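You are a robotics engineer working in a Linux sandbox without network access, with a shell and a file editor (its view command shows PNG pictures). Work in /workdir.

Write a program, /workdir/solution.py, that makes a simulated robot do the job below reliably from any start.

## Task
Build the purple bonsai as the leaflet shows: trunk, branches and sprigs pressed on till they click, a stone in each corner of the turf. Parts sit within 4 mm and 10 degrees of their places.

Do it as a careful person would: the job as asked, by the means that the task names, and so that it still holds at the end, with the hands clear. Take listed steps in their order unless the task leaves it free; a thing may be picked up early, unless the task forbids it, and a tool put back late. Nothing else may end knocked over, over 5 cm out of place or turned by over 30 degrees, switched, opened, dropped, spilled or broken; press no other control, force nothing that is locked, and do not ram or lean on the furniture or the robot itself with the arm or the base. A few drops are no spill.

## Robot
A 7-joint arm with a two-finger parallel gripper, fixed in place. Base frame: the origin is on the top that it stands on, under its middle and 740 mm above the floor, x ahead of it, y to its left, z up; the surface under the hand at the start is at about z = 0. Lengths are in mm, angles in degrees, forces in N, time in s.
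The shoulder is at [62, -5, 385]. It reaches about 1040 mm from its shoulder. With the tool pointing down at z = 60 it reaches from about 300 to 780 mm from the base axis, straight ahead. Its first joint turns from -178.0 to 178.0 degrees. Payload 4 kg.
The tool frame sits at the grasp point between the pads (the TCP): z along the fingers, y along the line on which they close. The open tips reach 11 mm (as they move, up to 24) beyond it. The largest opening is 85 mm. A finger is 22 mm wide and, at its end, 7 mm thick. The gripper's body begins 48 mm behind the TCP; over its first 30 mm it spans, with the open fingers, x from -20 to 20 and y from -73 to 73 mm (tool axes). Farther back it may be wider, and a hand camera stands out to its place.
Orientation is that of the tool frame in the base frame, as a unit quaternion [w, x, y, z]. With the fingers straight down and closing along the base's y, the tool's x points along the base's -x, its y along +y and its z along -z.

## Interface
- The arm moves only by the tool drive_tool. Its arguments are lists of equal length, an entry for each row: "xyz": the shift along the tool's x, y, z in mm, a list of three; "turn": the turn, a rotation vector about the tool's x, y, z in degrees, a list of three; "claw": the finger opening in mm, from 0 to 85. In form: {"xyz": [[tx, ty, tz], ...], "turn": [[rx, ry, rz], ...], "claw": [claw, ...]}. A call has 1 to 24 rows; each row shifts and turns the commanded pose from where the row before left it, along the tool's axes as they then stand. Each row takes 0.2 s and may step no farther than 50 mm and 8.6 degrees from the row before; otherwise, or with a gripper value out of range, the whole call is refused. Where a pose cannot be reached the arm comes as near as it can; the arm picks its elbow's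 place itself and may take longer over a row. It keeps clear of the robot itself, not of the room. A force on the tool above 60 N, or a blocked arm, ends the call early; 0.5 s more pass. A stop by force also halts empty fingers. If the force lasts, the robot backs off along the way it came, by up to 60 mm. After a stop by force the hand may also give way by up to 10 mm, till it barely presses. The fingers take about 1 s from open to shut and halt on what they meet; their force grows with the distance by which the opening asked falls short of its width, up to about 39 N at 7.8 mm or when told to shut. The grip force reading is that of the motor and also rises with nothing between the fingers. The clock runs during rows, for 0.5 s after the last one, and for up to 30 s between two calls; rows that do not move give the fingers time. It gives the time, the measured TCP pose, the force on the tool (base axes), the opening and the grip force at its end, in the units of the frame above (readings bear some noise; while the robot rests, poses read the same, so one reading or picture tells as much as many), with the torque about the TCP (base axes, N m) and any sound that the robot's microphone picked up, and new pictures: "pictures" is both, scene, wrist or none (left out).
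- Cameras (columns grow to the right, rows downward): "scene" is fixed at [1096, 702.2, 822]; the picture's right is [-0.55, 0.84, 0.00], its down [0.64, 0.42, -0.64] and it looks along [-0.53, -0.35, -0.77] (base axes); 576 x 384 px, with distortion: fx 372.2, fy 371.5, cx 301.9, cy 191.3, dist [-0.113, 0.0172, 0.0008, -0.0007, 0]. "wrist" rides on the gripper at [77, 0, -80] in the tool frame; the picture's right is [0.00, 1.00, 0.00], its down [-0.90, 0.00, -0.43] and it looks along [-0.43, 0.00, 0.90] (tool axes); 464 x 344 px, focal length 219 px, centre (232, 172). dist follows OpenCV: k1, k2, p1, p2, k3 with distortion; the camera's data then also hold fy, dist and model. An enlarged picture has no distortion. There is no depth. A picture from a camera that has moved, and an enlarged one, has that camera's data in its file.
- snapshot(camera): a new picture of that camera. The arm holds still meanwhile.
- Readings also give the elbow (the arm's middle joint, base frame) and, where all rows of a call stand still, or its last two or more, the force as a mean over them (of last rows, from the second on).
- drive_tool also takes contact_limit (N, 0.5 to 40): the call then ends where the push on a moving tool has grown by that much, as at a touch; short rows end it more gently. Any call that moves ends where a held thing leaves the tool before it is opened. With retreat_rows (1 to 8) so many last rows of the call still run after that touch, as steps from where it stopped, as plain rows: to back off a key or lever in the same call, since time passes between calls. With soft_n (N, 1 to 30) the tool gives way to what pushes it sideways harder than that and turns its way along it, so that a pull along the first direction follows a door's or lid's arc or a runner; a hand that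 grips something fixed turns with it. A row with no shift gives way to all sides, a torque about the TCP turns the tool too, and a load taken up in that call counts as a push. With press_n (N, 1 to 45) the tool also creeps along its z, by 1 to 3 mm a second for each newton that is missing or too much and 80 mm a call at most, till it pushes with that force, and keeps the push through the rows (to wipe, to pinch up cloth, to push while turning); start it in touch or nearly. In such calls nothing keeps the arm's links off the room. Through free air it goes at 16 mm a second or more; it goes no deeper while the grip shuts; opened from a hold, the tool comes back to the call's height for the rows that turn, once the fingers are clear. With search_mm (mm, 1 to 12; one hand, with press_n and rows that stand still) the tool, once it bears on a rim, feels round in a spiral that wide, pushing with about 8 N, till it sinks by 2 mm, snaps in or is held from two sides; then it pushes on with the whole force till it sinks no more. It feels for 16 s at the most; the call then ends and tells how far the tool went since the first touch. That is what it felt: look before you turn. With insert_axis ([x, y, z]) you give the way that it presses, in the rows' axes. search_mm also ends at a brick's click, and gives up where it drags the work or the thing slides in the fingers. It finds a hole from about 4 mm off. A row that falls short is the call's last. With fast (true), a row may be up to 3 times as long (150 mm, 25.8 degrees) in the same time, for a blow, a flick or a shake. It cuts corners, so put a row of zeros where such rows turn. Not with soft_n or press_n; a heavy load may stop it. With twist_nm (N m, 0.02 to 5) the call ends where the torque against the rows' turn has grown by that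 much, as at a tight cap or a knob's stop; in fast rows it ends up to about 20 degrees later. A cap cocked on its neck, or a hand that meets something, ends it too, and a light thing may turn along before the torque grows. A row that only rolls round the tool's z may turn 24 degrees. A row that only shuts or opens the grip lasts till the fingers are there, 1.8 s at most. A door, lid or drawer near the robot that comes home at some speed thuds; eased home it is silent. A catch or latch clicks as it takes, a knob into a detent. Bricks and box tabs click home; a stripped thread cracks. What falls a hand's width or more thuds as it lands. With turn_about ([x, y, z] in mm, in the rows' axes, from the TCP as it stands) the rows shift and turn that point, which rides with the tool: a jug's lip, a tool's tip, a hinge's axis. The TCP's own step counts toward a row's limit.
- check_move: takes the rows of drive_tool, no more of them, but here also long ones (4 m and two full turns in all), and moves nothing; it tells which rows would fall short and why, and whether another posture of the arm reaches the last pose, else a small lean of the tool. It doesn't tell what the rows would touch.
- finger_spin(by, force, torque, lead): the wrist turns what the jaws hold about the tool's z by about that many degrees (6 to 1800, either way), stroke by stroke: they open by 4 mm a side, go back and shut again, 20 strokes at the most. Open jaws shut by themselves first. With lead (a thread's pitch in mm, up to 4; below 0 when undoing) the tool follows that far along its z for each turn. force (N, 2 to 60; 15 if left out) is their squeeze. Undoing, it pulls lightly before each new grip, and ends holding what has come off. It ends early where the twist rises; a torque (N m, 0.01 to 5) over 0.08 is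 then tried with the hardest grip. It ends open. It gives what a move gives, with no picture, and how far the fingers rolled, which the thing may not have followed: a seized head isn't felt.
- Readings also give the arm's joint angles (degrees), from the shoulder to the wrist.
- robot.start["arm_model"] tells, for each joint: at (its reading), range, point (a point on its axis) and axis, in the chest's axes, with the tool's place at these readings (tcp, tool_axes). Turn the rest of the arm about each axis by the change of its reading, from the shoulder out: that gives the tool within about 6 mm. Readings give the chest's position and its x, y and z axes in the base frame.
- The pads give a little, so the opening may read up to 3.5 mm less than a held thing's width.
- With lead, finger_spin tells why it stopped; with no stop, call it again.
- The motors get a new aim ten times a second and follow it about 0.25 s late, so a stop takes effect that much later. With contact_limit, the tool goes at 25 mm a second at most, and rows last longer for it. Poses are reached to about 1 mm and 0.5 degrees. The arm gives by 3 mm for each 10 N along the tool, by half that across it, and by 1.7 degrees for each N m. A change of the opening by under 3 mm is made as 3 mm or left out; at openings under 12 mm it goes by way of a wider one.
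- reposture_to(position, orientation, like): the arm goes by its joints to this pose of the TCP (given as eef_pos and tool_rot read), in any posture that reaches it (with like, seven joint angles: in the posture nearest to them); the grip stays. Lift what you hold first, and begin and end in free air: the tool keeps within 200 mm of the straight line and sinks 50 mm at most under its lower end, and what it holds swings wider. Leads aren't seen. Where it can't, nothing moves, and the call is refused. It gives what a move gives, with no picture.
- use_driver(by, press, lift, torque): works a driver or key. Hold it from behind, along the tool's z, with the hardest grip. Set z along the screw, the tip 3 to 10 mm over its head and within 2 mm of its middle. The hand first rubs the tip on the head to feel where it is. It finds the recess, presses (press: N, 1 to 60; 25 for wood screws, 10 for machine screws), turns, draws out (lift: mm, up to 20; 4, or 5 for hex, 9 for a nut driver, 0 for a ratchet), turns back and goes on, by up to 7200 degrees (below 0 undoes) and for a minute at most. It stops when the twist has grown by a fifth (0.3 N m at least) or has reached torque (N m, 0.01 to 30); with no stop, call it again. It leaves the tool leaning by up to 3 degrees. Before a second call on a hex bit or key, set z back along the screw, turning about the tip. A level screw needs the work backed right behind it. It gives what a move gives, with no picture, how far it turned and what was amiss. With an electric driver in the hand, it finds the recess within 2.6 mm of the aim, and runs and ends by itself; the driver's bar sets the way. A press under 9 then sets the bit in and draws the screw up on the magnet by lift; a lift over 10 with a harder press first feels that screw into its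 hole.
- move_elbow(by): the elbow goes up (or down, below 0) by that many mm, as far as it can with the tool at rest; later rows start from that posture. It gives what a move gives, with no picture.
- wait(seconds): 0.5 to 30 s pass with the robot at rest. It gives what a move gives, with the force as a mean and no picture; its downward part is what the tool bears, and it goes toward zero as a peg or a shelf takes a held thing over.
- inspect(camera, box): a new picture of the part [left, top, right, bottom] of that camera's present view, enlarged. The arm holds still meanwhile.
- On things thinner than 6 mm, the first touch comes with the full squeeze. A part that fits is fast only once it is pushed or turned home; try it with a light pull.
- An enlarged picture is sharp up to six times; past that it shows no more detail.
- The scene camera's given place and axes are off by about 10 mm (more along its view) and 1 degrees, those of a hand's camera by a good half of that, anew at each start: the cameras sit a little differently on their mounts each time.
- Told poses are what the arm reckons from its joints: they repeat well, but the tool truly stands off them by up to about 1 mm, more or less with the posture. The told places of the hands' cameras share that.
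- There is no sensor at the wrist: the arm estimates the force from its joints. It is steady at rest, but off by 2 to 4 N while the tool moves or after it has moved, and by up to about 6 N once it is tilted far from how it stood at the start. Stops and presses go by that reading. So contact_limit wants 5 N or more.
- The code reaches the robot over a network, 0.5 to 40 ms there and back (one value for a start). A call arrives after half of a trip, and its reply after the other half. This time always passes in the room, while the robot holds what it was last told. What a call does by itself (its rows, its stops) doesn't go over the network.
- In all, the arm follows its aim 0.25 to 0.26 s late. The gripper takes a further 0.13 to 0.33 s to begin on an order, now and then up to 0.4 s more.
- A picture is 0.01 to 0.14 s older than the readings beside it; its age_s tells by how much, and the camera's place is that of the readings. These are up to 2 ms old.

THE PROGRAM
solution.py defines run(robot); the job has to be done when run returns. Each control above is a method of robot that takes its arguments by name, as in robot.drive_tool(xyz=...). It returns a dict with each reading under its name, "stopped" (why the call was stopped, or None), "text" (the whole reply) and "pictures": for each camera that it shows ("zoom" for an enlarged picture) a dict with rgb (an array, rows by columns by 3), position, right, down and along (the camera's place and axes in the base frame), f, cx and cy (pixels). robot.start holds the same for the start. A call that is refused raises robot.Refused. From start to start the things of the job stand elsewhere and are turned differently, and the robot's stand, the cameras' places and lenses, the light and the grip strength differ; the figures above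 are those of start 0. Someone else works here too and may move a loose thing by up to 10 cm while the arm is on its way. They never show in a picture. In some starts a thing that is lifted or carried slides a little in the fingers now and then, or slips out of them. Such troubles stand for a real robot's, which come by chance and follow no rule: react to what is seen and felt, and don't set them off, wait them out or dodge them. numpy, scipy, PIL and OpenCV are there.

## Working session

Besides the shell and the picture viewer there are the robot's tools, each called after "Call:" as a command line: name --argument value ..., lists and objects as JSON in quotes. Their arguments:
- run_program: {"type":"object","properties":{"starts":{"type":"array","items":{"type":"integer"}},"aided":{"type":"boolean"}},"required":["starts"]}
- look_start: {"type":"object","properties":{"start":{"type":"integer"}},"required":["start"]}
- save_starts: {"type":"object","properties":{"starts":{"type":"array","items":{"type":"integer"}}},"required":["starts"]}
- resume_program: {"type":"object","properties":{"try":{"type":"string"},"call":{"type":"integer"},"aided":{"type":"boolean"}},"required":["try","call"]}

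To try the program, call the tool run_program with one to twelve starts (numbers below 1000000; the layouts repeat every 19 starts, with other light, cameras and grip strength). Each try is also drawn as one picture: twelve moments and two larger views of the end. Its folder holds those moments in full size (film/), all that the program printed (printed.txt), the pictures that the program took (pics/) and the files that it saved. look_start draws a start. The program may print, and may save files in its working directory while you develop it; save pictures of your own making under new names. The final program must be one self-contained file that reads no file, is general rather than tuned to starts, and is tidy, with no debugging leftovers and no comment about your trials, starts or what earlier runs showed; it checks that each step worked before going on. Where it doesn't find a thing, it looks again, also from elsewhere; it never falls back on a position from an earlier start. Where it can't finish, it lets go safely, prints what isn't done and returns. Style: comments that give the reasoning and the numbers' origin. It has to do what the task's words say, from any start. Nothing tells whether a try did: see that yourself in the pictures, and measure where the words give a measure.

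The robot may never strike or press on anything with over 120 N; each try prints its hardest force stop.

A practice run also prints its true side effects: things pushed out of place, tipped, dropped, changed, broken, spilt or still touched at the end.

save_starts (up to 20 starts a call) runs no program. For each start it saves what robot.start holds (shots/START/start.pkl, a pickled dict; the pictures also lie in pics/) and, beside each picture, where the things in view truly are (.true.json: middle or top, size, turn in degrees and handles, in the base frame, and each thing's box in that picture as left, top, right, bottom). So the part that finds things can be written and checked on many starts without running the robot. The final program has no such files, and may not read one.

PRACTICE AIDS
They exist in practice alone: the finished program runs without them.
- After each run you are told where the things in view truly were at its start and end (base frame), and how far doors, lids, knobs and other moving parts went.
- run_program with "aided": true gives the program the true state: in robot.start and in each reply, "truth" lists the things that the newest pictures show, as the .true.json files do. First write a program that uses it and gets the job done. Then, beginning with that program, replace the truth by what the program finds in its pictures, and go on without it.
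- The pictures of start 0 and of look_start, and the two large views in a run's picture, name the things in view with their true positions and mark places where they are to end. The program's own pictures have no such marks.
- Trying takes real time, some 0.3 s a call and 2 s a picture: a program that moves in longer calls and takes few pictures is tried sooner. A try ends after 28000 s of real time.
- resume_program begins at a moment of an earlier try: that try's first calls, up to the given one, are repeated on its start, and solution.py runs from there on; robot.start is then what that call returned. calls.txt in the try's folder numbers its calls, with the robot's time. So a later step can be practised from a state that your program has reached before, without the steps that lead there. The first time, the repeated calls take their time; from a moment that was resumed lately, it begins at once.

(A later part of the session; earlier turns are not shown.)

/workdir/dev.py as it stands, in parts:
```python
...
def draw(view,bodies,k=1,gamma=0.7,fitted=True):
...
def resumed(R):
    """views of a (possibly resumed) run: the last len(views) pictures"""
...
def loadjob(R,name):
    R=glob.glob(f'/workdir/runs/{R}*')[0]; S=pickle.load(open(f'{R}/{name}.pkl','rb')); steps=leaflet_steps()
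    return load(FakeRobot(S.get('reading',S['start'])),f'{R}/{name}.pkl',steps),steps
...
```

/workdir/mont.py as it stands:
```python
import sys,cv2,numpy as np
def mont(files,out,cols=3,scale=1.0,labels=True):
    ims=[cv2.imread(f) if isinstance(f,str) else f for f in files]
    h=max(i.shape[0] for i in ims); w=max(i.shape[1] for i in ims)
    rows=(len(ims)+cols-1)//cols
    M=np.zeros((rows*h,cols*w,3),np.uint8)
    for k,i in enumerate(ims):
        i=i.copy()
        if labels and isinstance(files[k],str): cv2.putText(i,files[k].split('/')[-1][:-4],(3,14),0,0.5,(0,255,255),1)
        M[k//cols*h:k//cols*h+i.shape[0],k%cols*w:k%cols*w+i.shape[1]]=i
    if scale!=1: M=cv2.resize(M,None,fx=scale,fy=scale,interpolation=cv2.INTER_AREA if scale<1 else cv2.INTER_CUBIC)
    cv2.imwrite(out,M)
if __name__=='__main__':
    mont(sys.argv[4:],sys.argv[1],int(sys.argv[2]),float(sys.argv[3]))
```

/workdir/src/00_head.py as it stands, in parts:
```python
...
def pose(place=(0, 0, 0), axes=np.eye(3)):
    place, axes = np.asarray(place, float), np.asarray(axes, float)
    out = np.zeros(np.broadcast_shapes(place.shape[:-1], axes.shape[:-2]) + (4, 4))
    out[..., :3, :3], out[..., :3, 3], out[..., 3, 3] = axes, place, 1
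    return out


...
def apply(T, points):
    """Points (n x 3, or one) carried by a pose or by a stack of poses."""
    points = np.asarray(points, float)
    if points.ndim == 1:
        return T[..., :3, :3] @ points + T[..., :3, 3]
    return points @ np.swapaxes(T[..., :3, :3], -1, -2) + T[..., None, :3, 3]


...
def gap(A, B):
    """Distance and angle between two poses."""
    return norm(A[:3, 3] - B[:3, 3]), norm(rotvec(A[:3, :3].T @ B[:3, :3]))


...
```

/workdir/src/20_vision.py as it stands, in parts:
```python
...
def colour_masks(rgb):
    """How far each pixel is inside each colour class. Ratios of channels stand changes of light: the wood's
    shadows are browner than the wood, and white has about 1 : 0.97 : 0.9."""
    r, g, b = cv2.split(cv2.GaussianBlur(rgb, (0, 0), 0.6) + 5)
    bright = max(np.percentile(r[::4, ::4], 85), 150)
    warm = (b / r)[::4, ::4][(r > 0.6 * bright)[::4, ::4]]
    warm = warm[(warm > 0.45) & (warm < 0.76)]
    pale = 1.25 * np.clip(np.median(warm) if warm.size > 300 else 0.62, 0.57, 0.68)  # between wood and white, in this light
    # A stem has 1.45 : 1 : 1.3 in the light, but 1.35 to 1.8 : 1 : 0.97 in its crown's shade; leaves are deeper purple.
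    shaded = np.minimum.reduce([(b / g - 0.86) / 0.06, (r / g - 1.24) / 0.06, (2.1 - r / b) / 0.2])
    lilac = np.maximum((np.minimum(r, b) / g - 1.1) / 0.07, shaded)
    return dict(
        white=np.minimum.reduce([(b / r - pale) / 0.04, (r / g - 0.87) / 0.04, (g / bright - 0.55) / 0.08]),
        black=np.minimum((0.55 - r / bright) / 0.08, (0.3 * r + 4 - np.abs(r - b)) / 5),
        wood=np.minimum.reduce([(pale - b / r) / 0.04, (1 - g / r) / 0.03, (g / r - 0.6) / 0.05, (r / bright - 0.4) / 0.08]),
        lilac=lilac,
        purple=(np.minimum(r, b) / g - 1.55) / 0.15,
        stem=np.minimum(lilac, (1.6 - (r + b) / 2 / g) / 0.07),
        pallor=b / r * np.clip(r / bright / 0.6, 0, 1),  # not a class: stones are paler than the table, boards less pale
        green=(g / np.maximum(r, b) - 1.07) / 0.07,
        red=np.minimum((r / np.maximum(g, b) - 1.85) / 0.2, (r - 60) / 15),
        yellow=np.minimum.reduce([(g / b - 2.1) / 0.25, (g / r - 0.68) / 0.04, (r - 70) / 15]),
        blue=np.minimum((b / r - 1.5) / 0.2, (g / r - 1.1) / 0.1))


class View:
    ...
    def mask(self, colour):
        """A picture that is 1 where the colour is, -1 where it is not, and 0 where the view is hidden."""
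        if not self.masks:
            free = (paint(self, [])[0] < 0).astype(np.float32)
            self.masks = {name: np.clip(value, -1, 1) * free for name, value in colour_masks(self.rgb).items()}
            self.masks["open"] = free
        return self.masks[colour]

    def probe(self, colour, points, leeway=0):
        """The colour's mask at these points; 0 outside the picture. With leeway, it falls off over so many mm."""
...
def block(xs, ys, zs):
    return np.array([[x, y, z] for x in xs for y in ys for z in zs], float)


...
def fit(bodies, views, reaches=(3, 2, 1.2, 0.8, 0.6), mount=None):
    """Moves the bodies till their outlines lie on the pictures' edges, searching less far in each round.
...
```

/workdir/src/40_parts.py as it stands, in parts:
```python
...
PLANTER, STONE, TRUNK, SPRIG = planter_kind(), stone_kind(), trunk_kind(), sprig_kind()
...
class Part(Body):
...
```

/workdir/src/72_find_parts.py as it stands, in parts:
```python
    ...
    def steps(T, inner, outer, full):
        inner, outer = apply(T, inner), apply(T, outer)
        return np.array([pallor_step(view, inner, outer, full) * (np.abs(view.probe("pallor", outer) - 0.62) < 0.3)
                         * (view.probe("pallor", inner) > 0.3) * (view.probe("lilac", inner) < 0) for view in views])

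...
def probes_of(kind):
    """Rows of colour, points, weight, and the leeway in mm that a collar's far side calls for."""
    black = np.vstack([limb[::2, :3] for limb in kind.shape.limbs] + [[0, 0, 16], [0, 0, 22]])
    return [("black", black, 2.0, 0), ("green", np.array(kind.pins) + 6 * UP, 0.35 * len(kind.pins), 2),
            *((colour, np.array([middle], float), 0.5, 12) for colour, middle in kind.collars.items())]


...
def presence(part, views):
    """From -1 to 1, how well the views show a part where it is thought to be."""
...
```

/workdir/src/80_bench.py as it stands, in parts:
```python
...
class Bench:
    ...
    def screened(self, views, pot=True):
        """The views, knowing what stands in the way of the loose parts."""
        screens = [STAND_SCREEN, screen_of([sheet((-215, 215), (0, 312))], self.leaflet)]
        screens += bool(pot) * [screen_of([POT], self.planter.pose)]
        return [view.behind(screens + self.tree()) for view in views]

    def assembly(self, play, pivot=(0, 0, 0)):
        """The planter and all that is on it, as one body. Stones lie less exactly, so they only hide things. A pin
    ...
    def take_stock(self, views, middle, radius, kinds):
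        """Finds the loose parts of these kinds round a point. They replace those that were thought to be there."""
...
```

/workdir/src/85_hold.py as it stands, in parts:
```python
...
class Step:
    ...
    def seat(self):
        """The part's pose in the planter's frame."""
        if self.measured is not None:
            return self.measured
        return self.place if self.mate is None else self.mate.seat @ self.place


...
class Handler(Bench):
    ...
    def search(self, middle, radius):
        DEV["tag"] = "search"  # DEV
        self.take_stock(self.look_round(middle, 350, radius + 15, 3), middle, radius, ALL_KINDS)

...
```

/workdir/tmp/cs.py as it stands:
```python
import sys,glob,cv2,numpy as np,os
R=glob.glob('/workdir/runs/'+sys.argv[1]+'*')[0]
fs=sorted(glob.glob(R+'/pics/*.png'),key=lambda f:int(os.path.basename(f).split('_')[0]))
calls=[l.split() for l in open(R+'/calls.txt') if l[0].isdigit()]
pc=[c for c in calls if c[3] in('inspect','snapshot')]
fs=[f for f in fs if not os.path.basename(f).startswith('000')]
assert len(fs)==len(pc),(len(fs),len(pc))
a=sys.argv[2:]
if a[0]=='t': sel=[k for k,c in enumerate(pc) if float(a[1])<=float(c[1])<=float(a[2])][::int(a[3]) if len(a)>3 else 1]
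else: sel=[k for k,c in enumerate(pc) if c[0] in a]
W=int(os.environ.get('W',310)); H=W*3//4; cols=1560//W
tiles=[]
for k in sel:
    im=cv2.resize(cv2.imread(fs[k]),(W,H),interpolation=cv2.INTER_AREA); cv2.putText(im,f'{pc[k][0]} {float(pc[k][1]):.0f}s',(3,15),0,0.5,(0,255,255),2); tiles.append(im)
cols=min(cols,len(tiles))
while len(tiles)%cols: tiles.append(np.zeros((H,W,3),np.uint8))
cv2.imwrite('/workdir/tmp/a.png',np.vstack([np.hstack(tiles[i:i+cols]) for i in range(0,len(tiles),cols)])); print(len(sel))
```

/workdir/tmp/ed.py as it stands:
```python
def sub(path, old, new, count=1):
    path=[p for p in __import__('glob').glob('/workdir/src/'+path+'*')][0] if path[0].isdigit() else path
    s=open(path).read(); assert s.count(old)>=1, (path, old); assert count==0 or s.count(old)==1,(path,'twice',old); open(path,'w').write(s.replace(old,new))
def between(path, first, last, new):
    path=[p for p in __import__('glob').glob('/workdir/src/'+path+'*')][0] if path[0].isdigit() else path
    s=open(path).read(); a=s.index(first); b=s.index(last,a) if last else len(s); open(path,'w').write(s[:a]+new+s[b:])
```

View /workdir/tmp/a.png

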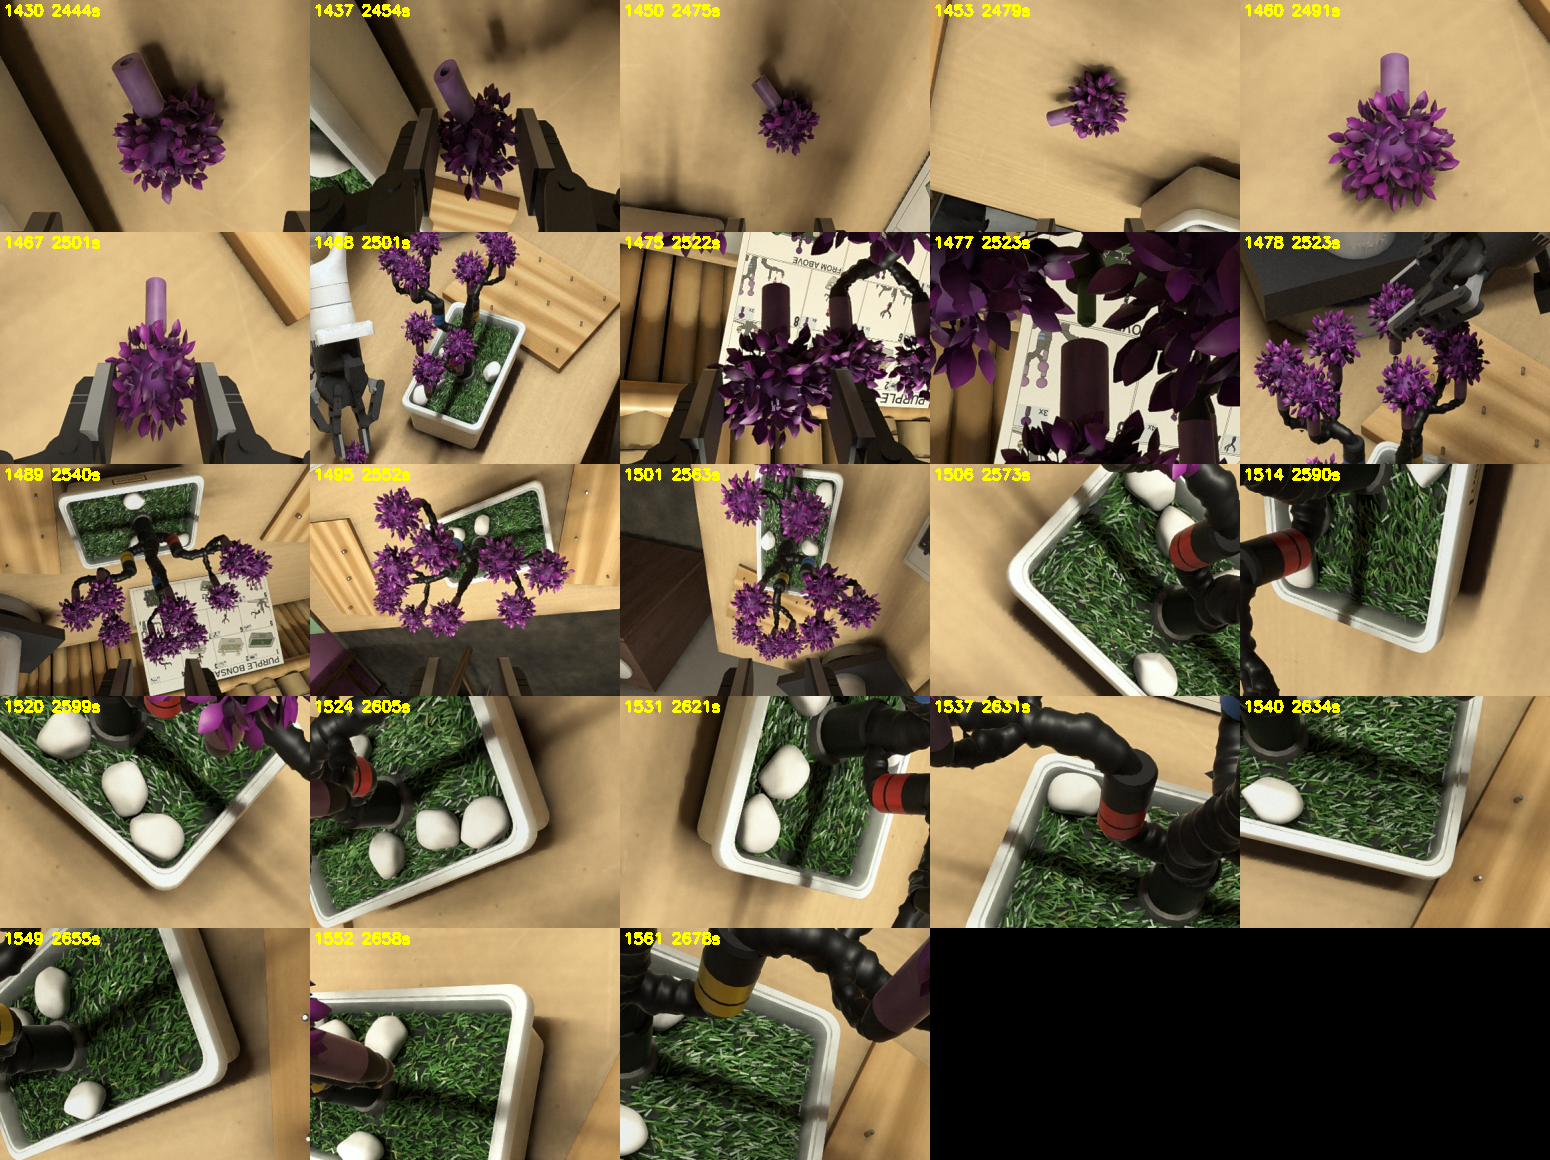

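```bash
cd /workdir && cat dev.py; cat exp/state.py; ls runs/038_start62 | tr '\n' ' '; grep -n "check\|picture.*after" runs/038_start62/log.txt | head -30
```

```text
# offline helpers
import sys,os,glob,pickle,json,time
src=''.join(open(f).read() for f in sorted(glob.glob(os.environ.get('SRC','/workdir/src')+'/*.py')))
exec(compile(src,'src','exec'),globals())
from mont import mont
np.set_printoptions(precision=2,suppress=True,linewidth=170)
def logview(p,mount=None,bias=0):
    if p['cam']=='scene': return View(p,Body(Shape([]),np.eye(4)))
    tool=shifted(told_camera(p)@inv(NOMINAL_MOUNT),-np.asarray(bias))
    return View(p,hand_body(p['grip']),tool,NOMINAL_MOUNT if mount is None else mount)
def draw(view,bodies,k=1,gamma=0.7,fitted=True):
    keep=view.pose,view.tool
    if fitted and hasattr(view,'fitted'):
        if not view.fixed: view.tool=view.fitted@inv(view.pose)@view.tool
        view.pose=view.fitted
    im=(255*(np.minimum(view.rgb[...,::-1],255)/255)**gamma).astype(np.uint8)
    im=cv2.resize(im,None,fx=k,fy=k,interpolation=cv2.INTER_CUBIC)
    o=outline(view,bodies,3)
    if o is not None:
        for u in view.project(o['point'])[0]:
            u=(u+.5)*k-.5; im[int(round(u[1])),int(round(u[0]))]=(255,255,0)
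            if k>1: im[int(round(u[1])),int(round(u[0]))-1]=(255,255,0)
    view.pose,view.tool=keep
    return im
def six(M,N=None): 
    N=NOMINAL_MOUNT if N is None else N
    return np.r_[M[:3,3]-N[:3,3],rotvec(M[:3,:3]@N[:3,:3].T)]
def baviews(R,tags):
    ba=pickle.load(open('/workdir/tmp/ba.pkl','rb'))[R]
    L=[p for p in pickle.load(open(f'/workdir/runs/{R}/log.pkl','rb')) if p['cam']=='wrist']
    V=[]
    for p,C in zip(L,ba['cams']):
        if p['tag'] in tags: V.append(View(p,hand_body(p['grip']),C@inv(ba['mount']),ba['mount']))
    return V
def shapefit(make,theta,sigma,sets,reaches,extra=None,hand=hand_body,view_play=ARM_PLAY,verbose=True):
    """sets: list of (body,views[,others]); joint GN over theta, body poses, view jitter + dilation"""
    theta=np.array(theta,float); t0=theta.copy(); nt=len(theta); sigma=np.broadcast_to(sigma,theta.shape)
    allv=[v for s in sets for v in s[1]]; cam0={id(v):(v.pose,v.tool) for v in allv}; jit={id(v):np.zeros(7) for v in allv}
    for reach in reaches:
        shape=make(theta); alts=[make(theta+0.05*np.eye(nt)[k]) for k in range(nt)]
        N=nt+6*len(sets)+7*len(allv); H=np.zeros((N,N)); g=np.zeros(N)
        H[range(nt),range(nt)]=sigma**-2.; g[:nt]=(t0-theta)/sigma**2
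        if extra:
            e0=extra(theta); E=np.array([(extra(theta+0.05*np.eye(nt)[k])-e0)/0.05 for k in range(nt)]).T; H[:nt,:nt]+=E.T@E; g[:nt]-=E.T@e0
        c=nt+6*len(sets); errs=[]
        for si,s in enumerate(sets):
            b=s[0]; b.shape=shape; sl=slice(nt+6*si,nt+6*si+6); H[sl,sl]+=np.diag(b.play**-2.)
            for v in s[1]:
                pl=np.r_[view_play,0.4]; H[c:c+7,c:c+7]+=np.diag(pl**-2.); g[c:c+7]-=jit[id(v)]/pl**2
                o=measure_outline(v,[b]+(list(s[2]) if len(s)>2 else []),reach)
                if o is not None:
                    o={k:x[o['body']==0] for k,x in o.items()}; T=b.placed(v); eye=apply(inv(T),v.pose[:3,3]); n=len(o['offset'])
                    def pts(sh):
                        P=[p[1] for p in sh.pieces(eye)]; st=np.cumsum([0]+[len(p) for p in P])[o['piece']]; P=np.vstack(P)
                        return P[st+o['corners'][:,0]]*(1-o['share'][:,None])+P[st+o['corners'][:,1]]*o['share'][:,None]
                    if n:
                        p0=pts(shape); pull=o['pull']@T[:3,:3]; J=np.zeros((n,N))
                        for k in range(nt): J[:,k]=np.sum((pts(alts[k])-p0)*pull,1)/0.05
                        J[:,sl]=twist_rows(o,slice(None),T[:3,3],v.tool[:3,:3] if b.held else np.eye(3))
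                        if not b.held: J[:,c:c+6]=-twist_rows(o,slice(None),v.pose[:3,3])
                        J[:,c+6]=1; e=o['offset']-jit[id(v)][6]; wd=np.maximum(.3*reach*o['scale'],.5); w=o['clear']/(1+(e/wd)**2)**2/np.maximum(wd,1)**2
                        H+=J.T@(J*w[:,None]); g+=J.T@(w*e); errs+=list((e/o['scale'])[o['clear']>.5])
                c+=7
        d=np.linalg.solve(H,g); theta+=d[:nt]; c=nt+6*len(sets)
        for si,s in enumerate(sets):
            s[0].pose=nudged(s[0].pose,d[nt+6*si:nt+6*si+6])
            for v in s[1]:
                jit[id(v)]+=d[c:c+7]; c+=7; C,Tl=cam0[id(v)]; v.pose=nudged(C,jit[id(v)])
                if Tl is not None: v.tool=v.pose@inv(C)@Tl
    if verbose: print('median err mm',np.median(np.abs(errs)),len(errs),'dil',np.mean([j[6] for j in jit.values()]),'jit',np.std([j[:6] for j in jit.values()],0))
    for s in sets: s[0].shape=make(theta)
    return theta,np.sqrt(np.diag(np.linalg.inv(H)))[:nt]
def rect(v,T,xr,yr,res,grid=10,gamma=1):
    X,Y=np.meshgrid(np.arange(*xr,res),np.arange(yr[1],yr[0],-res)); P=np.stack([X,Y,0*X],-1)@T[:3,:3].T+T[:3,3]
    im=(255*(sample(v.rgb,v.project(P)[0],0)[...,::-1]/255)**gamma).astype(np.uint8).copy()
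    if grid:
        for x in np.arange(np.ceil(xr[0]/grid)*grid,xr[1],grid): u=int((x-xr[0])/res); im[::2,u]=(255,255,0); cv2.putText(im,'%d'%x,(u,10),0,.33,(0,0,255))
        for y in np.arange(np.floor(yr[1]/grid)*grid,yr[0],-grid): u=int((yr[1]-y)/res); im[u,::2]=(255,255,0); cv2.putText(im,'%d'%y,(0,u),0,.33,(0,0,255))
    return im
def tri(views,pix):
    A=np.zeros((3,3)); b=np.zeros(3)
    for v,u in zip(views,pix):
        r=v.rays(np.array(u,float)); P=np.eye(3)-np.outer(r,r); A+=P; b+=P@v.pose[:3,3]
    X=np.linalg.solve(A,b); return X,[round(float(norm(v.project(X)[0]-u)),1) for v,u in zip(views,pix)]
def lines(im,view,pts,col=(0,255,255),closed=True,k=1):
    uv,z=view.project(np.array(pts,float))
    if (z>5).all(): cv2.polylines(im,[np.round(((uv+.5)*k-.5)*16).astype(np.int32)],closed,col,1,cv2.LINE_AA,4)

class FakeRobot:
    def __init__(s,start): s.start=start
def start_arm(n): return Arm(FakeRobot(pickle.load(open(f'/workdir/shots/{n}/start.pkl','rb'))))
KIN=start_arm(0).kin
def truth(n):
    T={}
    for f in glob.glob(f'/workdir/shots/*/pics/*.true.json'):
        if int(f.split('/')[3])%19==n%19:
            for t in json.load(open(f))['things']: T[(t['name'],tuple(t['centre']))]=t
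    return list(T.values())
def runviews(R,mount=None,only=None):
    R=glob.glob(f'/workdir/runs/{R}*')[0] if not R.startswith('/') else R
    M=pickle.load(open(R+'/views.pkl','rb')); F=sorted([f for f in glob.glob(R+'/pics/*.png') if int(os.path.basename(f).split('_')[0])>0],key=lambda f:int(os.path.basename(f).split('_')[0])); V=[]
    for k,(m,f) in enumerate(zip(M,F)):
        if only is not None and k+1 not in only: V.append(None); continue
        p=dict(m,rgb=cv2.imread(f)[...,::-1])
        if m['tool'] is None: v=View(p,robot_body(KIN,m['q'],m['opening']),m['arm_tool']); v.pose=m['pose']
        else: v=View(p,hand_body(m['opening']),m['tool'],inv(m['tool'])@m['pose'] if mount is None else mount)
        v.tag=m['tag']; v.number=k+1; v.meta=m; V.append(v)
    return V
SURV={0:'010_start0',3:'010_start3',6:'010_start6',9:'009_start9',10:'010_start10',12:'010_start12',16:'010_start16',18:'010_start18'}
def survey(n,R=None):
    R='/workdir/runs/'+(R or SURV[n]); B=pickle.load(open(R+'/bench.pkl','rb'))
    return B,runviews(R,B['mount'])
GAINS=pickle.load(open('/workdir/tmp/gains.pkl','rb')) if os.path.exists('/workdir/tmp/gains.pkl') and not os.environ.get('RAW') else {}
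def resumed(R):
    """views of a (possibly resumed) run: the last len(views) pictures"""
    R=glob.glob(f'/workdir/runs/{R}*')[0]; M=pickle.load(open(R+'/views.pkl','rb'))
    F=sorted([f for f in glob.glob(R+'/pics/*.png') if int(os.path.basename(f).split('_')[0])>0],key=lambda f:int(os.path.basename(f).split('_')[0]))
    class L(dict):
        def __missing__(s,k):
            m=M[k-1]
            for f in F[max(k-1+len(F)-len(M)-3,0):]:
                rgb=cv2.imread(f)[...,::-1]
                if int(rgb.sum())==m['sum']: break
            else: raise KeyError(k)
            if 'gains' not in m and R in GAINS: m['gains']=GAINS[R][m['tool'] is None]
            p=dict(m,rgb=rgb)
            if m['tool'] is None: v=View(p,robot_body(KIN,m['q'],m['opening']),m['arm_tool']); v.pose=m['pose']
            else: v=View(p,hand_body(m['opening']),m['tool'],inv(m['tool'])@m['pose'])
            v.tag=m['tag']; v.number=k; v.meta=m; v.file=f; s[k]=v; return v
    V=L(); V.tags=[m['tag'] for m in M]; return V
exec(open('/workdir/exp/state.py').read(),globals())
def loadjob(R,name):
    R=glob.glob(f'/workdir/runs/{R}*')[0]; S=pickle.load(open(f'{R}/{name}.pkl','rb')); steps=leaflet_steps()
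    return load(FakeRobot(S.get('reading',S['start'])),f'{R}/{name}.pkl',steps),steps
def show(im,k=2):
    m=(im==(255,255,0)).all(-1); im[cv2.dilate(m.astype(np.uint8),np.ones((k,k)))>0]=(255,255,0); return im
KINDS = {k.name: k for k in (PLANTER, STONE, SPRIG, *BLACK_KINDS, *BOARDS)}
def dump(job, name):
    a = job.arm
    P = lambda p: (p.kind.name, p.pose)
    save(name, dict(table=job.table, leaflet=job.leaflet, planter=job.planter.pose, gains=a.gains, mount=a.mount, scene=a.scene.pose, cal=a.scene_is_calibrated, aim=a.aim, claw=a.claw,
        boards=[P(p) for p in job.boards], loose=[P(p) for p in job.loose], built=[(s.name, s.measured) for s in job.built], slack=[s.name for s in job.built if not s.fast], counted=job.counted, new=1,
        held=None if job.held is None else (*P(job.held), job.held.width), t=a.reading["t"], reading={k: v for k, v in a.reading.items() if k not in ("truth", "pictures")}, start={k: v for k, v in DEV["start"].items() if k != "truth"}))
    log("STATE", name, "t", a.reading["t"])
def load(robot, path, steps):
    S = pickle.load(open(path, "rb"))
    now = robot.start
    class R:
        start = S["start"]
    job = Job(R); a = job.arm; a.robot = robot; a.reading = now; DEV["start"] = S["start"]
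    if "joint angles" not in now: a.call("wait", seconds=0.5)
    a.mount, a.scene.pose, a.scene_is_calibrated, a.aim, a.claw = S["mount"], S["scene"], S["cal"], S["aim"], S["claw"]
    a.gains = S.get("gains", a.gains)
    job.table, job.leaflet, job.surveyed = S["table"], S["leaflet"], True
    job.planter = Part(PLANTER, S["planter"], play=(15, 15, 0.5, 0.05, 0.05, 5))
    job.boards = [Part(KINDS[k], T) for k, T in S["boards"]]; job.loose = [Part(KINDS[k], T) for k, T in S["loose"]]
    for name, seat in S["built"]:
        s = [s for s in steps if s.name == name][0]; s.measured = seat if "new" in S else None; job.built.append(s); s.fast = name not in S.get("slack", ())
    job.counted = S.get("counted", 18)
    if S["held"]:
        k, T, w = S["held"]; job.held = Part(KINDS[k], T, (1.2, 1.0, 1.2, 3, 6, 3)); job.held.held, job.held.width = True, w
        if k == "sprig": job.held.shape = sprig_shape(min(a.opening / 40, 1))
    return job
class Resumed:
    def __init__(s, robot): s.real, s.start = robot, pickle.load(open(RESUME, "rb"))["start"]
bench.pkl calls.txt done0.pkl done1.pkl done10.pkl done11.pkl done12.pkl done13.pkl done14.pkl done15.pkl done16.pkl done17.pkl done2.pkl done3.pkl done4.pkl done5.pkl done6.pkl done7.pkl done8.pkl done9.pkl film film.png held0.pkl held1.pkl held10.pkl held11.pkl held12.pkl held13.pkl held14.pkl held15.pkl held16.pkl held17.pkl held2.pkl held3.pkl held4.pkl held5.pkl held6.pkl held7.pkl held8.pkl held9.pkl lineup108.pkl lineup123.pkl lineup137.pkl lineup145.pkl lineup153.pkl lineup161.pkl lineup169.pkl lineup177.pkl lineup185.pkl lineup193.pkl lineup201.pkl lineup213.pkl lineup24.pkl lineup34.pkl lineup48.pkl lineup58.pkl lineup68.pkl lineup78.pkl lineup93.pkl log.txt pics printed.txt solution.py trouble0.pkl trouble1.pkl views.pkl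 198: 188 picture 26 after f577
203: 190 picture 27 after f577
204: 190 check [-0.5  0.5  0.2] [ 0.  -0.  -0.7] match 0.90 0.71 base [ 0.1 -0.7 -0.3]
283: 232 picture 36 after f577
290: 236 picture 37 after f577
291: 236 check [-3.2  0.9  0.2] [ 0.   0.  -4.4] match 0.66 0.67 base [ 0.4 -0.2 -0.2]
435: 319 picture 50 after f577
450: 329 picture 51 after f578
451: 329 check [-0.2  0.1  0.5] [-0.  -0.   1.5] match 0.84 0.70 base [-0.7 -0.4 -0.4]
532: 371 picture 60 after f578
539: 375 picture 61 after f577
540: 375 check [0.9 0.2 0.3] [0.1 0.  2.1] match 0.80 0.75 base [-0.1 -0.7 -0.4]
621: 421 picture 70 after f578
628: 424 picture 71 after f577
629: 424 check [0.4 0.1 0.5] [-0.  -0.1  2.9] match 0.65 0.80 base [ 0.4 -0.5 -0.4]
717: 491 picture 80 after f280
726: 497 picture 81 after f280
727: 497 check [-0.3 -0.2 -0.3] [ 0.2 -0.4  1. ] match 0.55 0.88 base [-0.3 -0.5 -0.1]
892: 633 picture 95 after f342
901: 639 picture 96 after f343
902: 639 check [0.7 0.9 0.5] [-0.3  0.8  0. ] match 0.68 0.53 base [0.9 0.3 0.1]
1065: 760 picture 110 after f364
1076: 767 picture 111 after f365
1077: 767 check [ 0.4 -0.2  0. ] [-0.1  0.1  0.3] match 0.59 0.61 base [-0.  -0.6 -0. ]
1246: 896 picture 125 after f378
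1251: 899 picture 126 after f378
1252: 899 check [-0.5 -0.1 -0.1] [-0.5 -0.   0.4] match 0.61 0.63 base [-0.5 -0.1  0.3]
2292:1688 picture 218 after f575
2305:1696 picture 219 after f577
2306:1696 check [-0.5  0.1 -0. ] [-0.   0.   1.1] match 0.75 0.62 base [0.5 0.4 0. ]
```

```bash
cd /workdir
W=500 python tmp/cs.py 039_start105 t 1960 2100
```

```text
11
```

View /workdir/tmp/a.png

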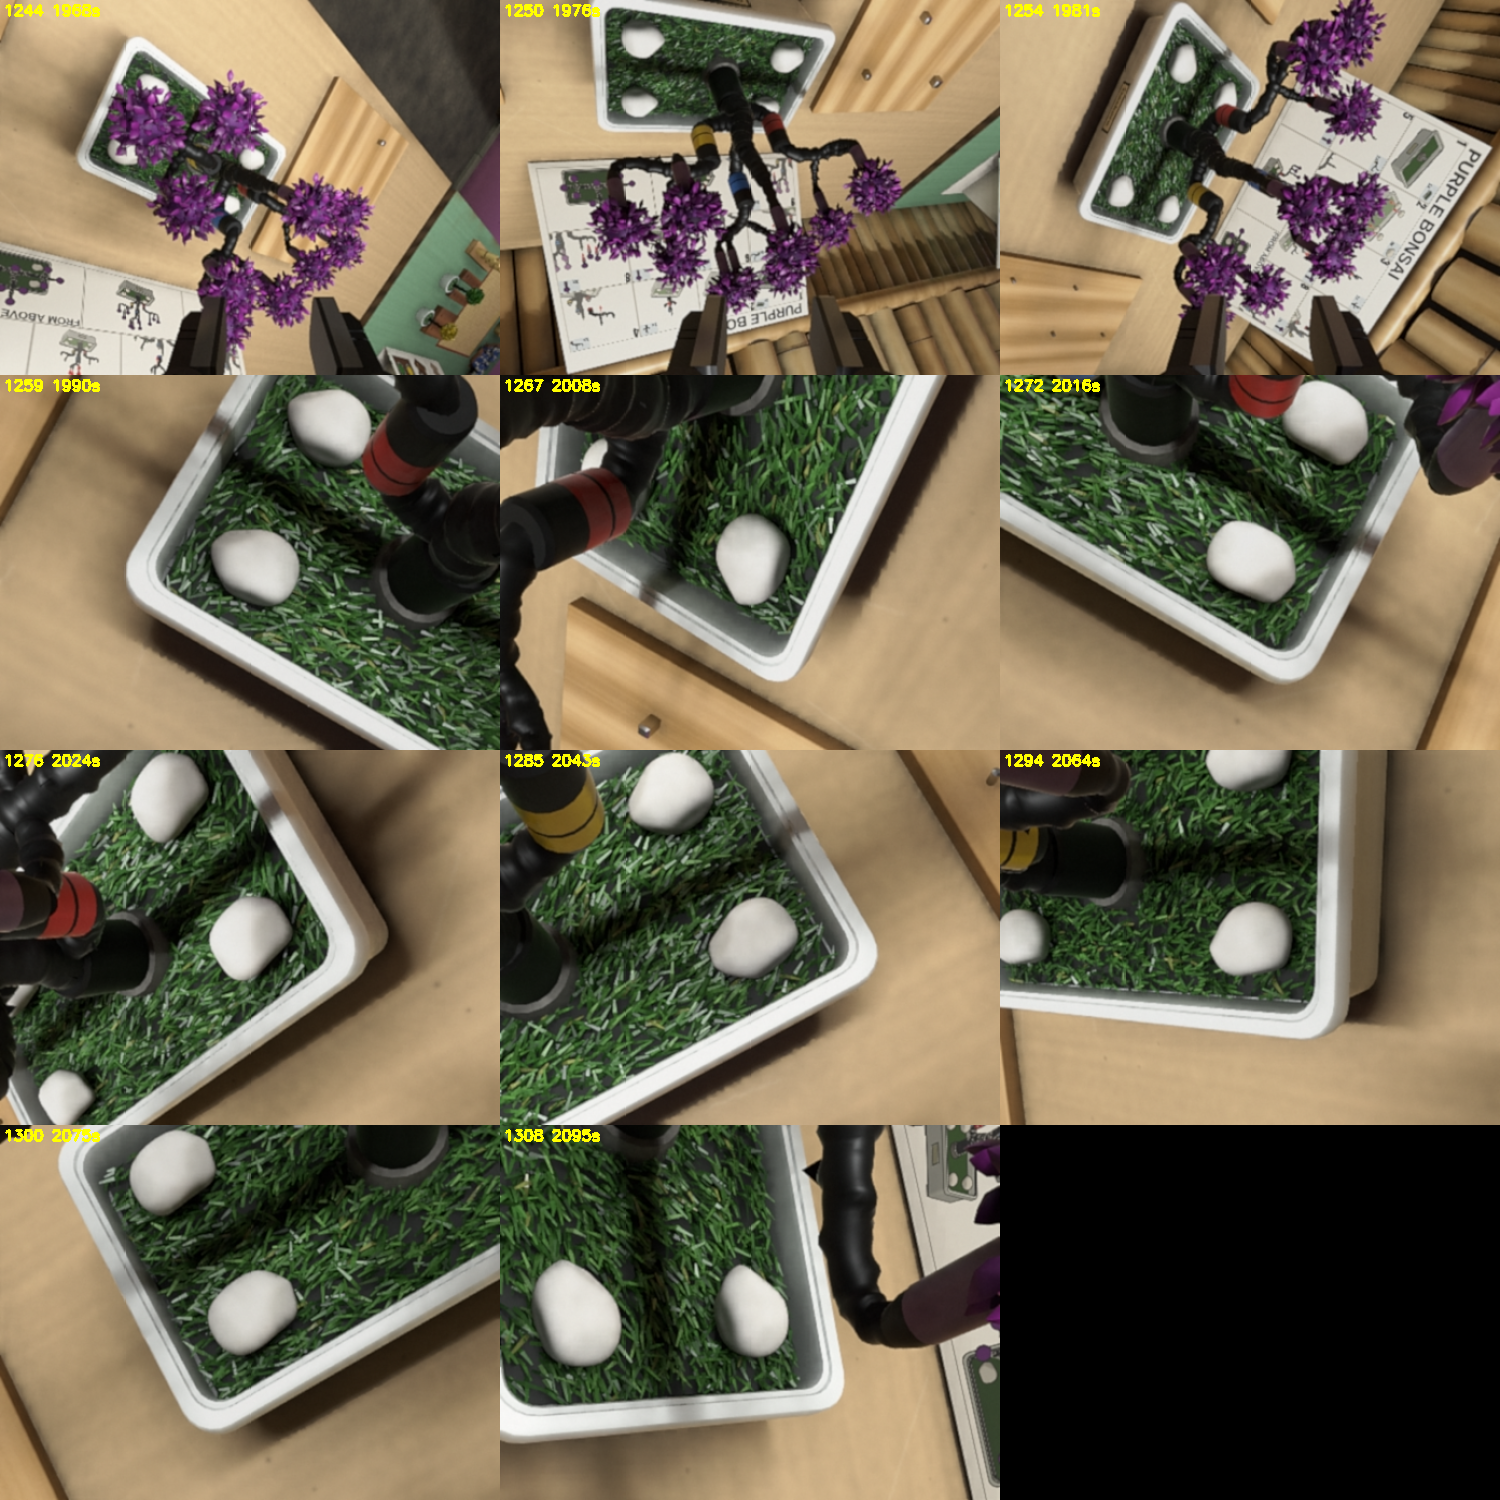

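```bash
cd /workdir && cat > tmp/t40.py <<'EOF'
import sys; sys.path.insert(0,'/workdir')
from dev import *
import re
def inner_points(part):
    if part.kind is STONE: return apply(part.pose, block((-8,0,8),(-5,0,5),[13]))
    return apply(part.pose, probes_of(part.kind)[0][1])
def stats(part,views):
    P=inner_points(part); out=[]
    for c in ('green','black','white'):
        n=sum(v.probe('open',P).sum() for v in views)
        out.append(sum(v.probe(c,P).sum() for v in views)/max(n,1e-6))
    return np.array(out+[n/len(P)])
for R in sorted(glob.glob('/workdir/runs/03[78]_*'))[int(sys.argv[1])::2]:
    name=os.path.basename(R); V=resumed(name); L=open(R+'/log.txt').read().splitlines()
    pics=[]
    for l in L:
        m=re.search(r'picture (\d+) after',l)
        if m: pics.append(int(m[1]))
        m=re.search(r'STATE done(\d+)',l)
        if m and int(m[1])<8 and len(pics)>=2:
            k=int(m[1]); job,steps=loadjob(name,'done%d'%k); views=[V[p] for p in pics[-2:]]; pics=[]
            if steps[k] not in job.built: continue
            for j in ([k,k+1] if k in(0,2,4,5,6) else [k,4] if k==3 else [k]):
                step=steps[j]; kind=step.kind
                play = (3, 3, 0.3, 0.5, 0.5, 8) if kind is STONE else (0.6, 0.6, 0.6, 0.7, 0.7, 2)
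                part=Part(kind,job.planter.pose@step.seat,play); keepb=list(job.built)
                job.built=[s for s in job.built if s is not step]; part.pivot,base=np.zeros(3),job.assembly((2,2,.3,.05,.05,1))
                fit([part,base],views,(6,4,3,2,1.2,.8,.6))
                sv=job.screened(views,pot=False); job.built=keepb
                print('THERE ' if j==k else 'absent',kind.name[:6].ljust(6),name,'match %.2f'%part.match,part.seen,stats(part,sv),'pres %.2f'%presence(part,sv),flush=True)
EOF
(python tmp/t40.py 0 > tmp/o0.txt 2>&1 & python tmp/t40.py 1 > tmp/o1.txt 2>&1; wait); cat tmp/o0.txt tmp/o1.txt | python -c "
import sys,re,collections,numpy as np
D=collections.defaultdict(list)
for l in sys.stdin:
    if l[:5] not in('THERE','absen'): print(l,end=''); continue
    x=[float(v) for v in re.findall(r'-?\d+\.?\d*(?:e-?\d+)?',l.split('match')[1])]; D[l[:13]].append(x)
np.set_printoptions(precision=2,suppress=True,linewidth=150)
print('match seen green black white open pres')
for k in sorted(D,key=lambda k:k[7:]+k[:6]):
    a=np.array(D[k]); print(k,len(a)); print('  ',a.min(0)); print('  ',np.median(a,0)); print('  ',a.max(0))
"
```

```text
match seen green black white open pres
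THERE  forked 12
   [  0.58 340.    -0.99   0.88  -1.     0.75   0.59]
   [  0.62 401.5   -0.82   0.94  -0.99   1.15   0.92]
   [  0.67 437.    -0.6    1.    -0.93   1.61   1.  ]
absent forked 11
   [  0.02 181.    -1.    -1.    -1.     0.5   -0.91]
   [  0.09 288.    -1.    -0.95  -0.75   1.07  -0.46]
   [  0.2  404.    -0.34  -0.36  -0.1    1.67  -0.17]
THERE  long b 12
   [  0.62 399.    -0.92   0.89  -1.     1.26   0.89]
   [  0.7  410.5   -0.9    0.98  -1.     1.36   0.94]
   [  0.74 429.    -0.89   1.    -0.99   1.51   1.  ]
absent long b 12
   [  0.04 264.    -1.    -1.    -0.89   1.03  -0.9 ]
   [  0.09 313.    -0.64  -0.63  -0.71   1.29  -0.53]
   [  0.14 367.    -0.36  -0.02  -0.23   1.7    0.07]
THERE  short  11
   [  0.59 385.    -0.97   0.96  -1.     1.41   1.  ]
   [  0.65 422.    -0.9    0.99  -1.     1.64   1.  ]
   [  0.74 436.    -0.78   1.    -1.     1.71   1.  ]
absent short  12
   [ 0.    0.   -1.   -1.   -1.    0.   -0.34]
   [ 0.14 50.5  -1.   -0.82 -0.42  0.21 -0.13]
   [  0.2  120.     0.     0.19   0.78   0.77   0.07]
THERE  stone  48
   [  0.46 117.    -1.    -1.     1.     2.     0.37]
   [  0.81 120.    -1.    -1.     1.     2.     1.1 ]
   [  0.91 122.    -0.94  -1.     1.     2.     1.33]
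absent stone  24
   [ 0.26 87.    0.8   0.2  -1.    1.67 -0.08]
   [  0.33 111.     0.96   0.73  -0.96   2.     0.09]
   [  0.44 124.     1.     0.95  -0.88   2.     0.27]
THERE  trunk  12
   [  0.44 337.    -1.     0.66  -1.     1.85   0.95]
   [  0.53 353.    -1.     0.9   -1.     1.92   0.99]
   [  0.57 407.    -0.93   1.    -0.99   2.     1.  ]
absent trunk  12
   [  0.17 109.    -0.33  -0.28  -0.9    0.24  -0.03]
   [  0.3  156.     0.22   0.46  -0.64   0.43   0.35]
   [  0.36 247.     0.55   0.84   0.2    0.71   0.45]
```

```bash
cd /workdir && grep -h TROUBLE runs/03[3-8]_*/log.txt | sed 's/^ *[0-9]* //' | sed 's/[0-9]/N/g' | sort | uniq -c | sort -rn; grep -h "review" runs/038_*/log.txt | grep sprig | awk '{print $NF}' | sort -n | head -5 | tr '\n' ' '
cat > tmp/t41.py <<'EOF'
import sys; sys.path.insert(0,'/workdir')
from dev import *
import re
# finder on the trunk standing on its peg, from the views of its check
for R in sorted(glob.glob('/workdir/runs/03[78]_*'))[int(sys.argv[1])::2]:
    name=os.path.basename(R); V=resumed(name); L=open(R+'/log.txt').read().splitlines(); pics=[]
    for l in L:
        m=re.search(r'picture (\d+) after',l)
        if m: pics.append(int(m[1]))
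        if 'STATE done4' in l: break
    job,steps=loadjob(name,'done4'); views=[V[p] for p in pics[-2:]]; job.built.remove(steps[4]); T=job.planter.pose@steps[4].seat; t=time.time()
    f=job.take_stock(views,apply(T,TRUNK.middle),150,[TRUNK])
    print(name,[(np.round(gap(p.pose,T),1),round(p.match,2)) for p in f],'%.1f s'%(time.time()-t),flush=True)
EOF
(python tmp/t41.py 0 > tmp/o0.txt 2>&1 & python tmp/t41.py 1 > tmp/o1.txt 2>&1; wait); cat tmp/o0.txt tmp/o1.txt
```

```text
     19 TROUBLE no sprig is to be found
      9 TROUBLE the stone is out of reach
      9 TROUBLE the sprig is not to be made out in the fingers
      9 TROUBLE matmul: Input operand N has a mismatch in its core dimension N, with gufunc signature (n?,k),(k,m?)->(n?,m?) (size N is different from N)
      8 TROUBLE the sprig does not come to lie in a useful way
      8 TROUBLE the arm was stopped on its way (the held thing left the tool; the commanded pose is now the measured one)
      6 TROUBLE no short branch is to be found
      5 TROUBLE the sprig is out of reach
      5 TROUBLE the sprig is not where it was
      5 TROUBLE the sprig has been moved
      5 TROUBLE the long branch does not click
      4 TROUBLE the stone N is not in its place
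      2 TROUBLE the trunk has slipped out of the fingers
      2 TROUBLE the short branch is not where it was
      2 TROUBLE the short branch has slipped out of the fingers
      2 TROUBLE the planter could not be measured
      2 TROUBLE the long branch cannot be reached from above
      2 TROUBLE no way to carry the long branch there
      2 TROUBLE no place to look from
      1 TROUBLE the sprig has slipped out of the fingers
      1 TROUBLE the long branch is not in its place
      1 TROUBLE the forked branch has slipped out of the fingers
      1 TROUBLE the fingers did not get round the sprig
      1 TROUBLE the arm was stopped on its way (it met something)
      1 TROUBLE no way to carry the sprig there
0.55 0.56 0.64 0.68 0.69 037_start53 [(array([4.4, 1.5]), np.float64(0.39))] 2.9 s
037_start61 [] 3.6 s
037_start70 [] 3.1 s
038_start62 [] 2.6 s
038_start76 [] 3.7 s
038_start79 [] 2.9 s
037_start56 [(array([5.2, 3.2]), np.float64(0.33))] 2.8 s
037_start67 [] 3.1 s
037_start73 [(array([4.6, 2.8]), np.float64(0.38))] 3.6 s
038_start72 [] 3.0 s
038_start78 [(array([233.7, 177.4]), np.float64(0.33))] 1.3 s
038_start89 [] 3.4 s
```

```bash
cd /workdir && cat > tmp/t42.py <<'EOF'
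import sys; sys.path.insert(0,'/workdir')
from dev import *
import re
rows=[]
for name in ['037_start61','038_start62','038_start78','038_start89']:
    R=glob.glob('/workdir/runs/'+name)[0]; V=resumed(name); L=open(R+'/log.txt').read().splitlines(); pics=[]
    for l in L:
        m=re.search(r'picture (\d+) after',l)
        if m: pics.append(int(m[1]))
        if 'STATE done4' in l: break
    v=V[pics[-1]]; r,g,b=cv2.split(cv2.GaussianBlur(v.rgb,(0,0),1.5)+5); ratio=g/np.maximum(r,b)
    G=lambda m: cv2.cvtColor((127.5*(np.clip(m,-1,1)+1)).astype(np.uint8),cv2.COLOR_GRAY2BGR)
    rows.append(np.hstack([draw(v,[]) if 0 else (255*(np.minimum(v.rgb[...,::-1],255)/255)**.7).astype(np.uint8),G(v.mask('black')),G(np.minimum(v.mask('black'),(1.14-ratio)/0.05))]))
cv2.imwrite('tmp/a.png',np.vstack(rows))
EOF
python tmp/t42.py
```

```text
(no output)
```

View /workdir/tmp/a.png

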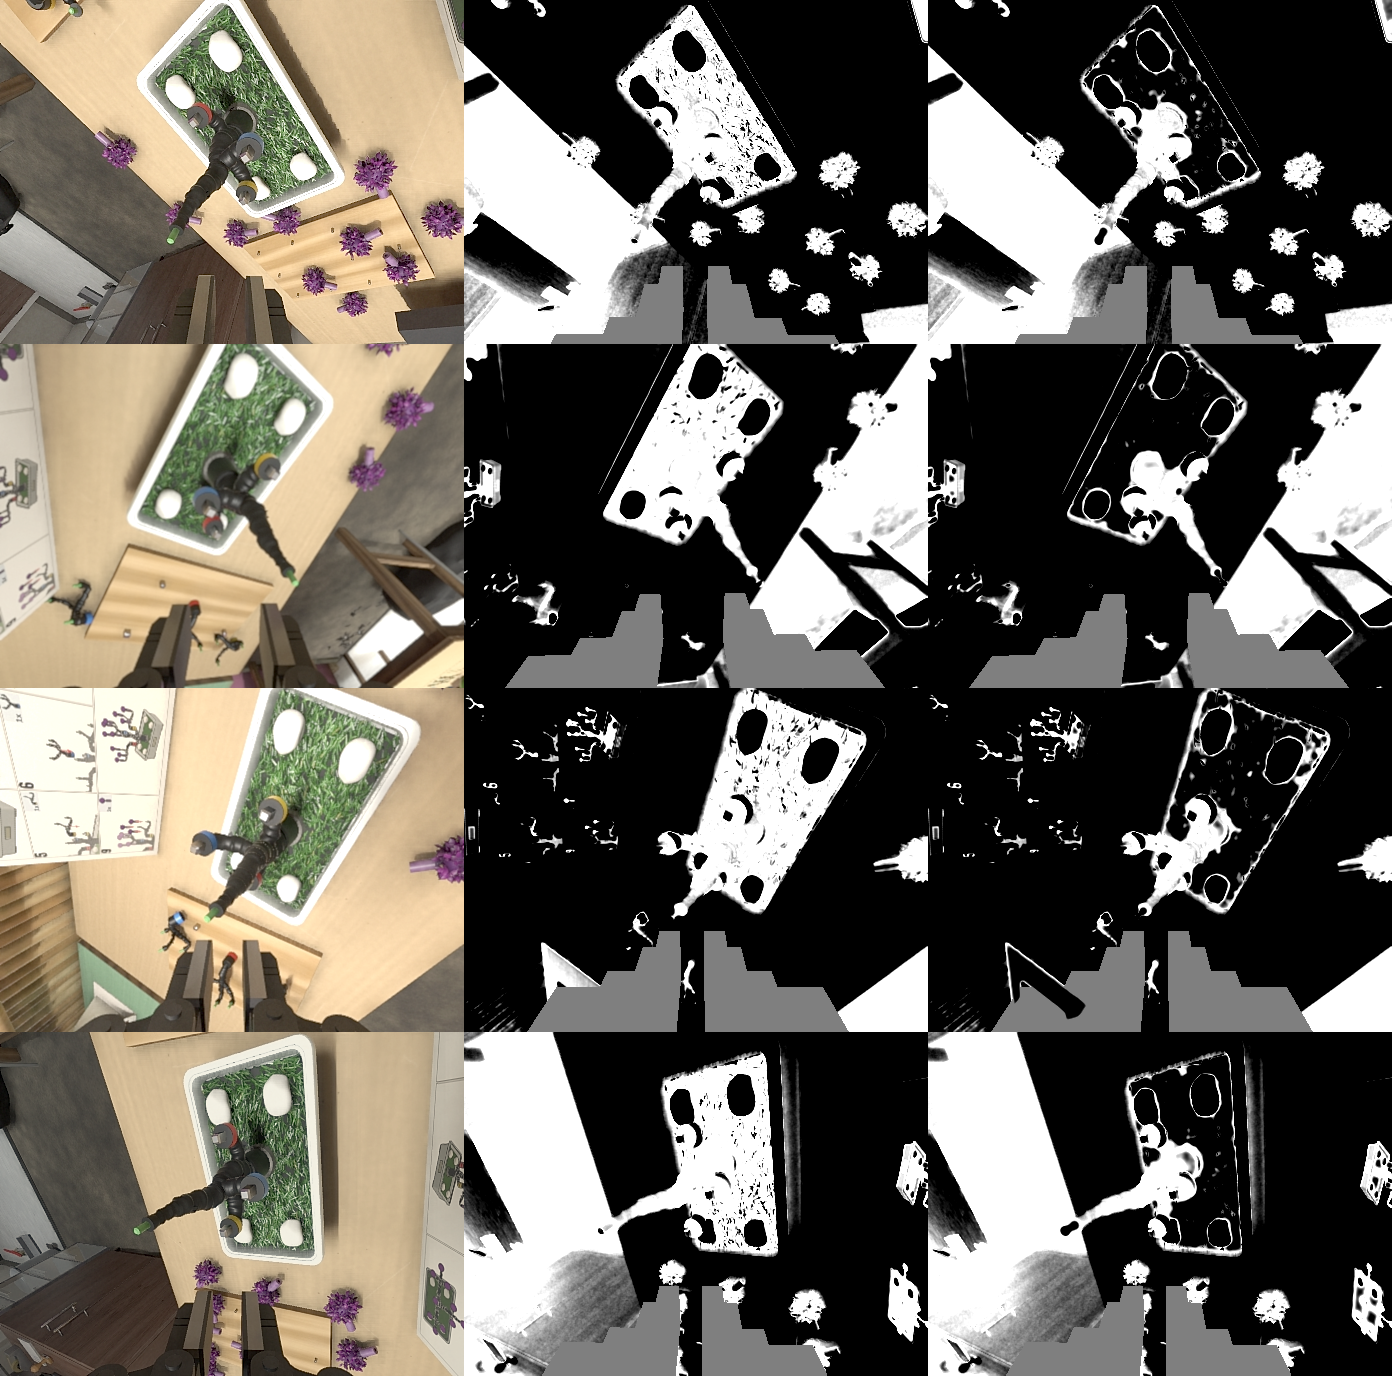

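```bash
cd /workdir && cp -r src tmp/src_039 && cat > tmp/e1.py <<'EOF'
from ed import *
sub('20','''    return dict(
        white=''','''    soft = cv2.GaussianBlur(rgb, (0, 0), 1.5) + 5  # the turf is as dark as the black parts, but green on the whole
    turf = (soft[..., 1] / np.maximum(soft[..., 0], soft[..., 2]) - 1.14) / 0.05
    return dict(
        white=''')
sub('20','''black=np.minimum((0.55 - r / bright) / 0.08, (0.3 * r + 4 - np.abs(r - b)) / 5),''','''black=np.minimum.reduce([(0.55 - r / bright) / 0.08, (0.3 * r + 4 - np.abs(r - b)) / 5, -turf]),''')
EOF
cd tmp && python e1.py && cd .. && (python tmp/t41.py 0 > tmp/o0.txt 2>&1 & python tmp/t41.py 1 > tmp/o1.txt 2>&1; wait); cat tmp/o0.txt tmp/o1.txt
```

```text
037_start53 [(array([ 1.1, 16.8]), np.float64(0.35))] 2.8 s
037_start61 [] 2.8 s
037_start70 [(array([2.5, 1.1]), np.float64(0.48))] 2.9 s
038_start62 [] 2.6 s
038_start76 [(array([3.6, 2.2]), np.float64(0.43))] 3.1 s
038_start79 [] 2.9 s
037_start56 [(array([6.7, 5.1]), np.float64(0.35))] 2.6 s
037_start67 [(array([6. , 8.1]), np.float64(0.34))] 2.7 s
037_start73 [(array([128.5, 171.5]), np.float64(0.36))] 1.2 s
038_start72 [(array([1.4, 0.6]), np.float64(0.53))] 1.7 s
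038_start78 [(array([7.8, 3. ]), np.float64(0.34))] 3.0 s
038_start89 [] 3.1 s
```

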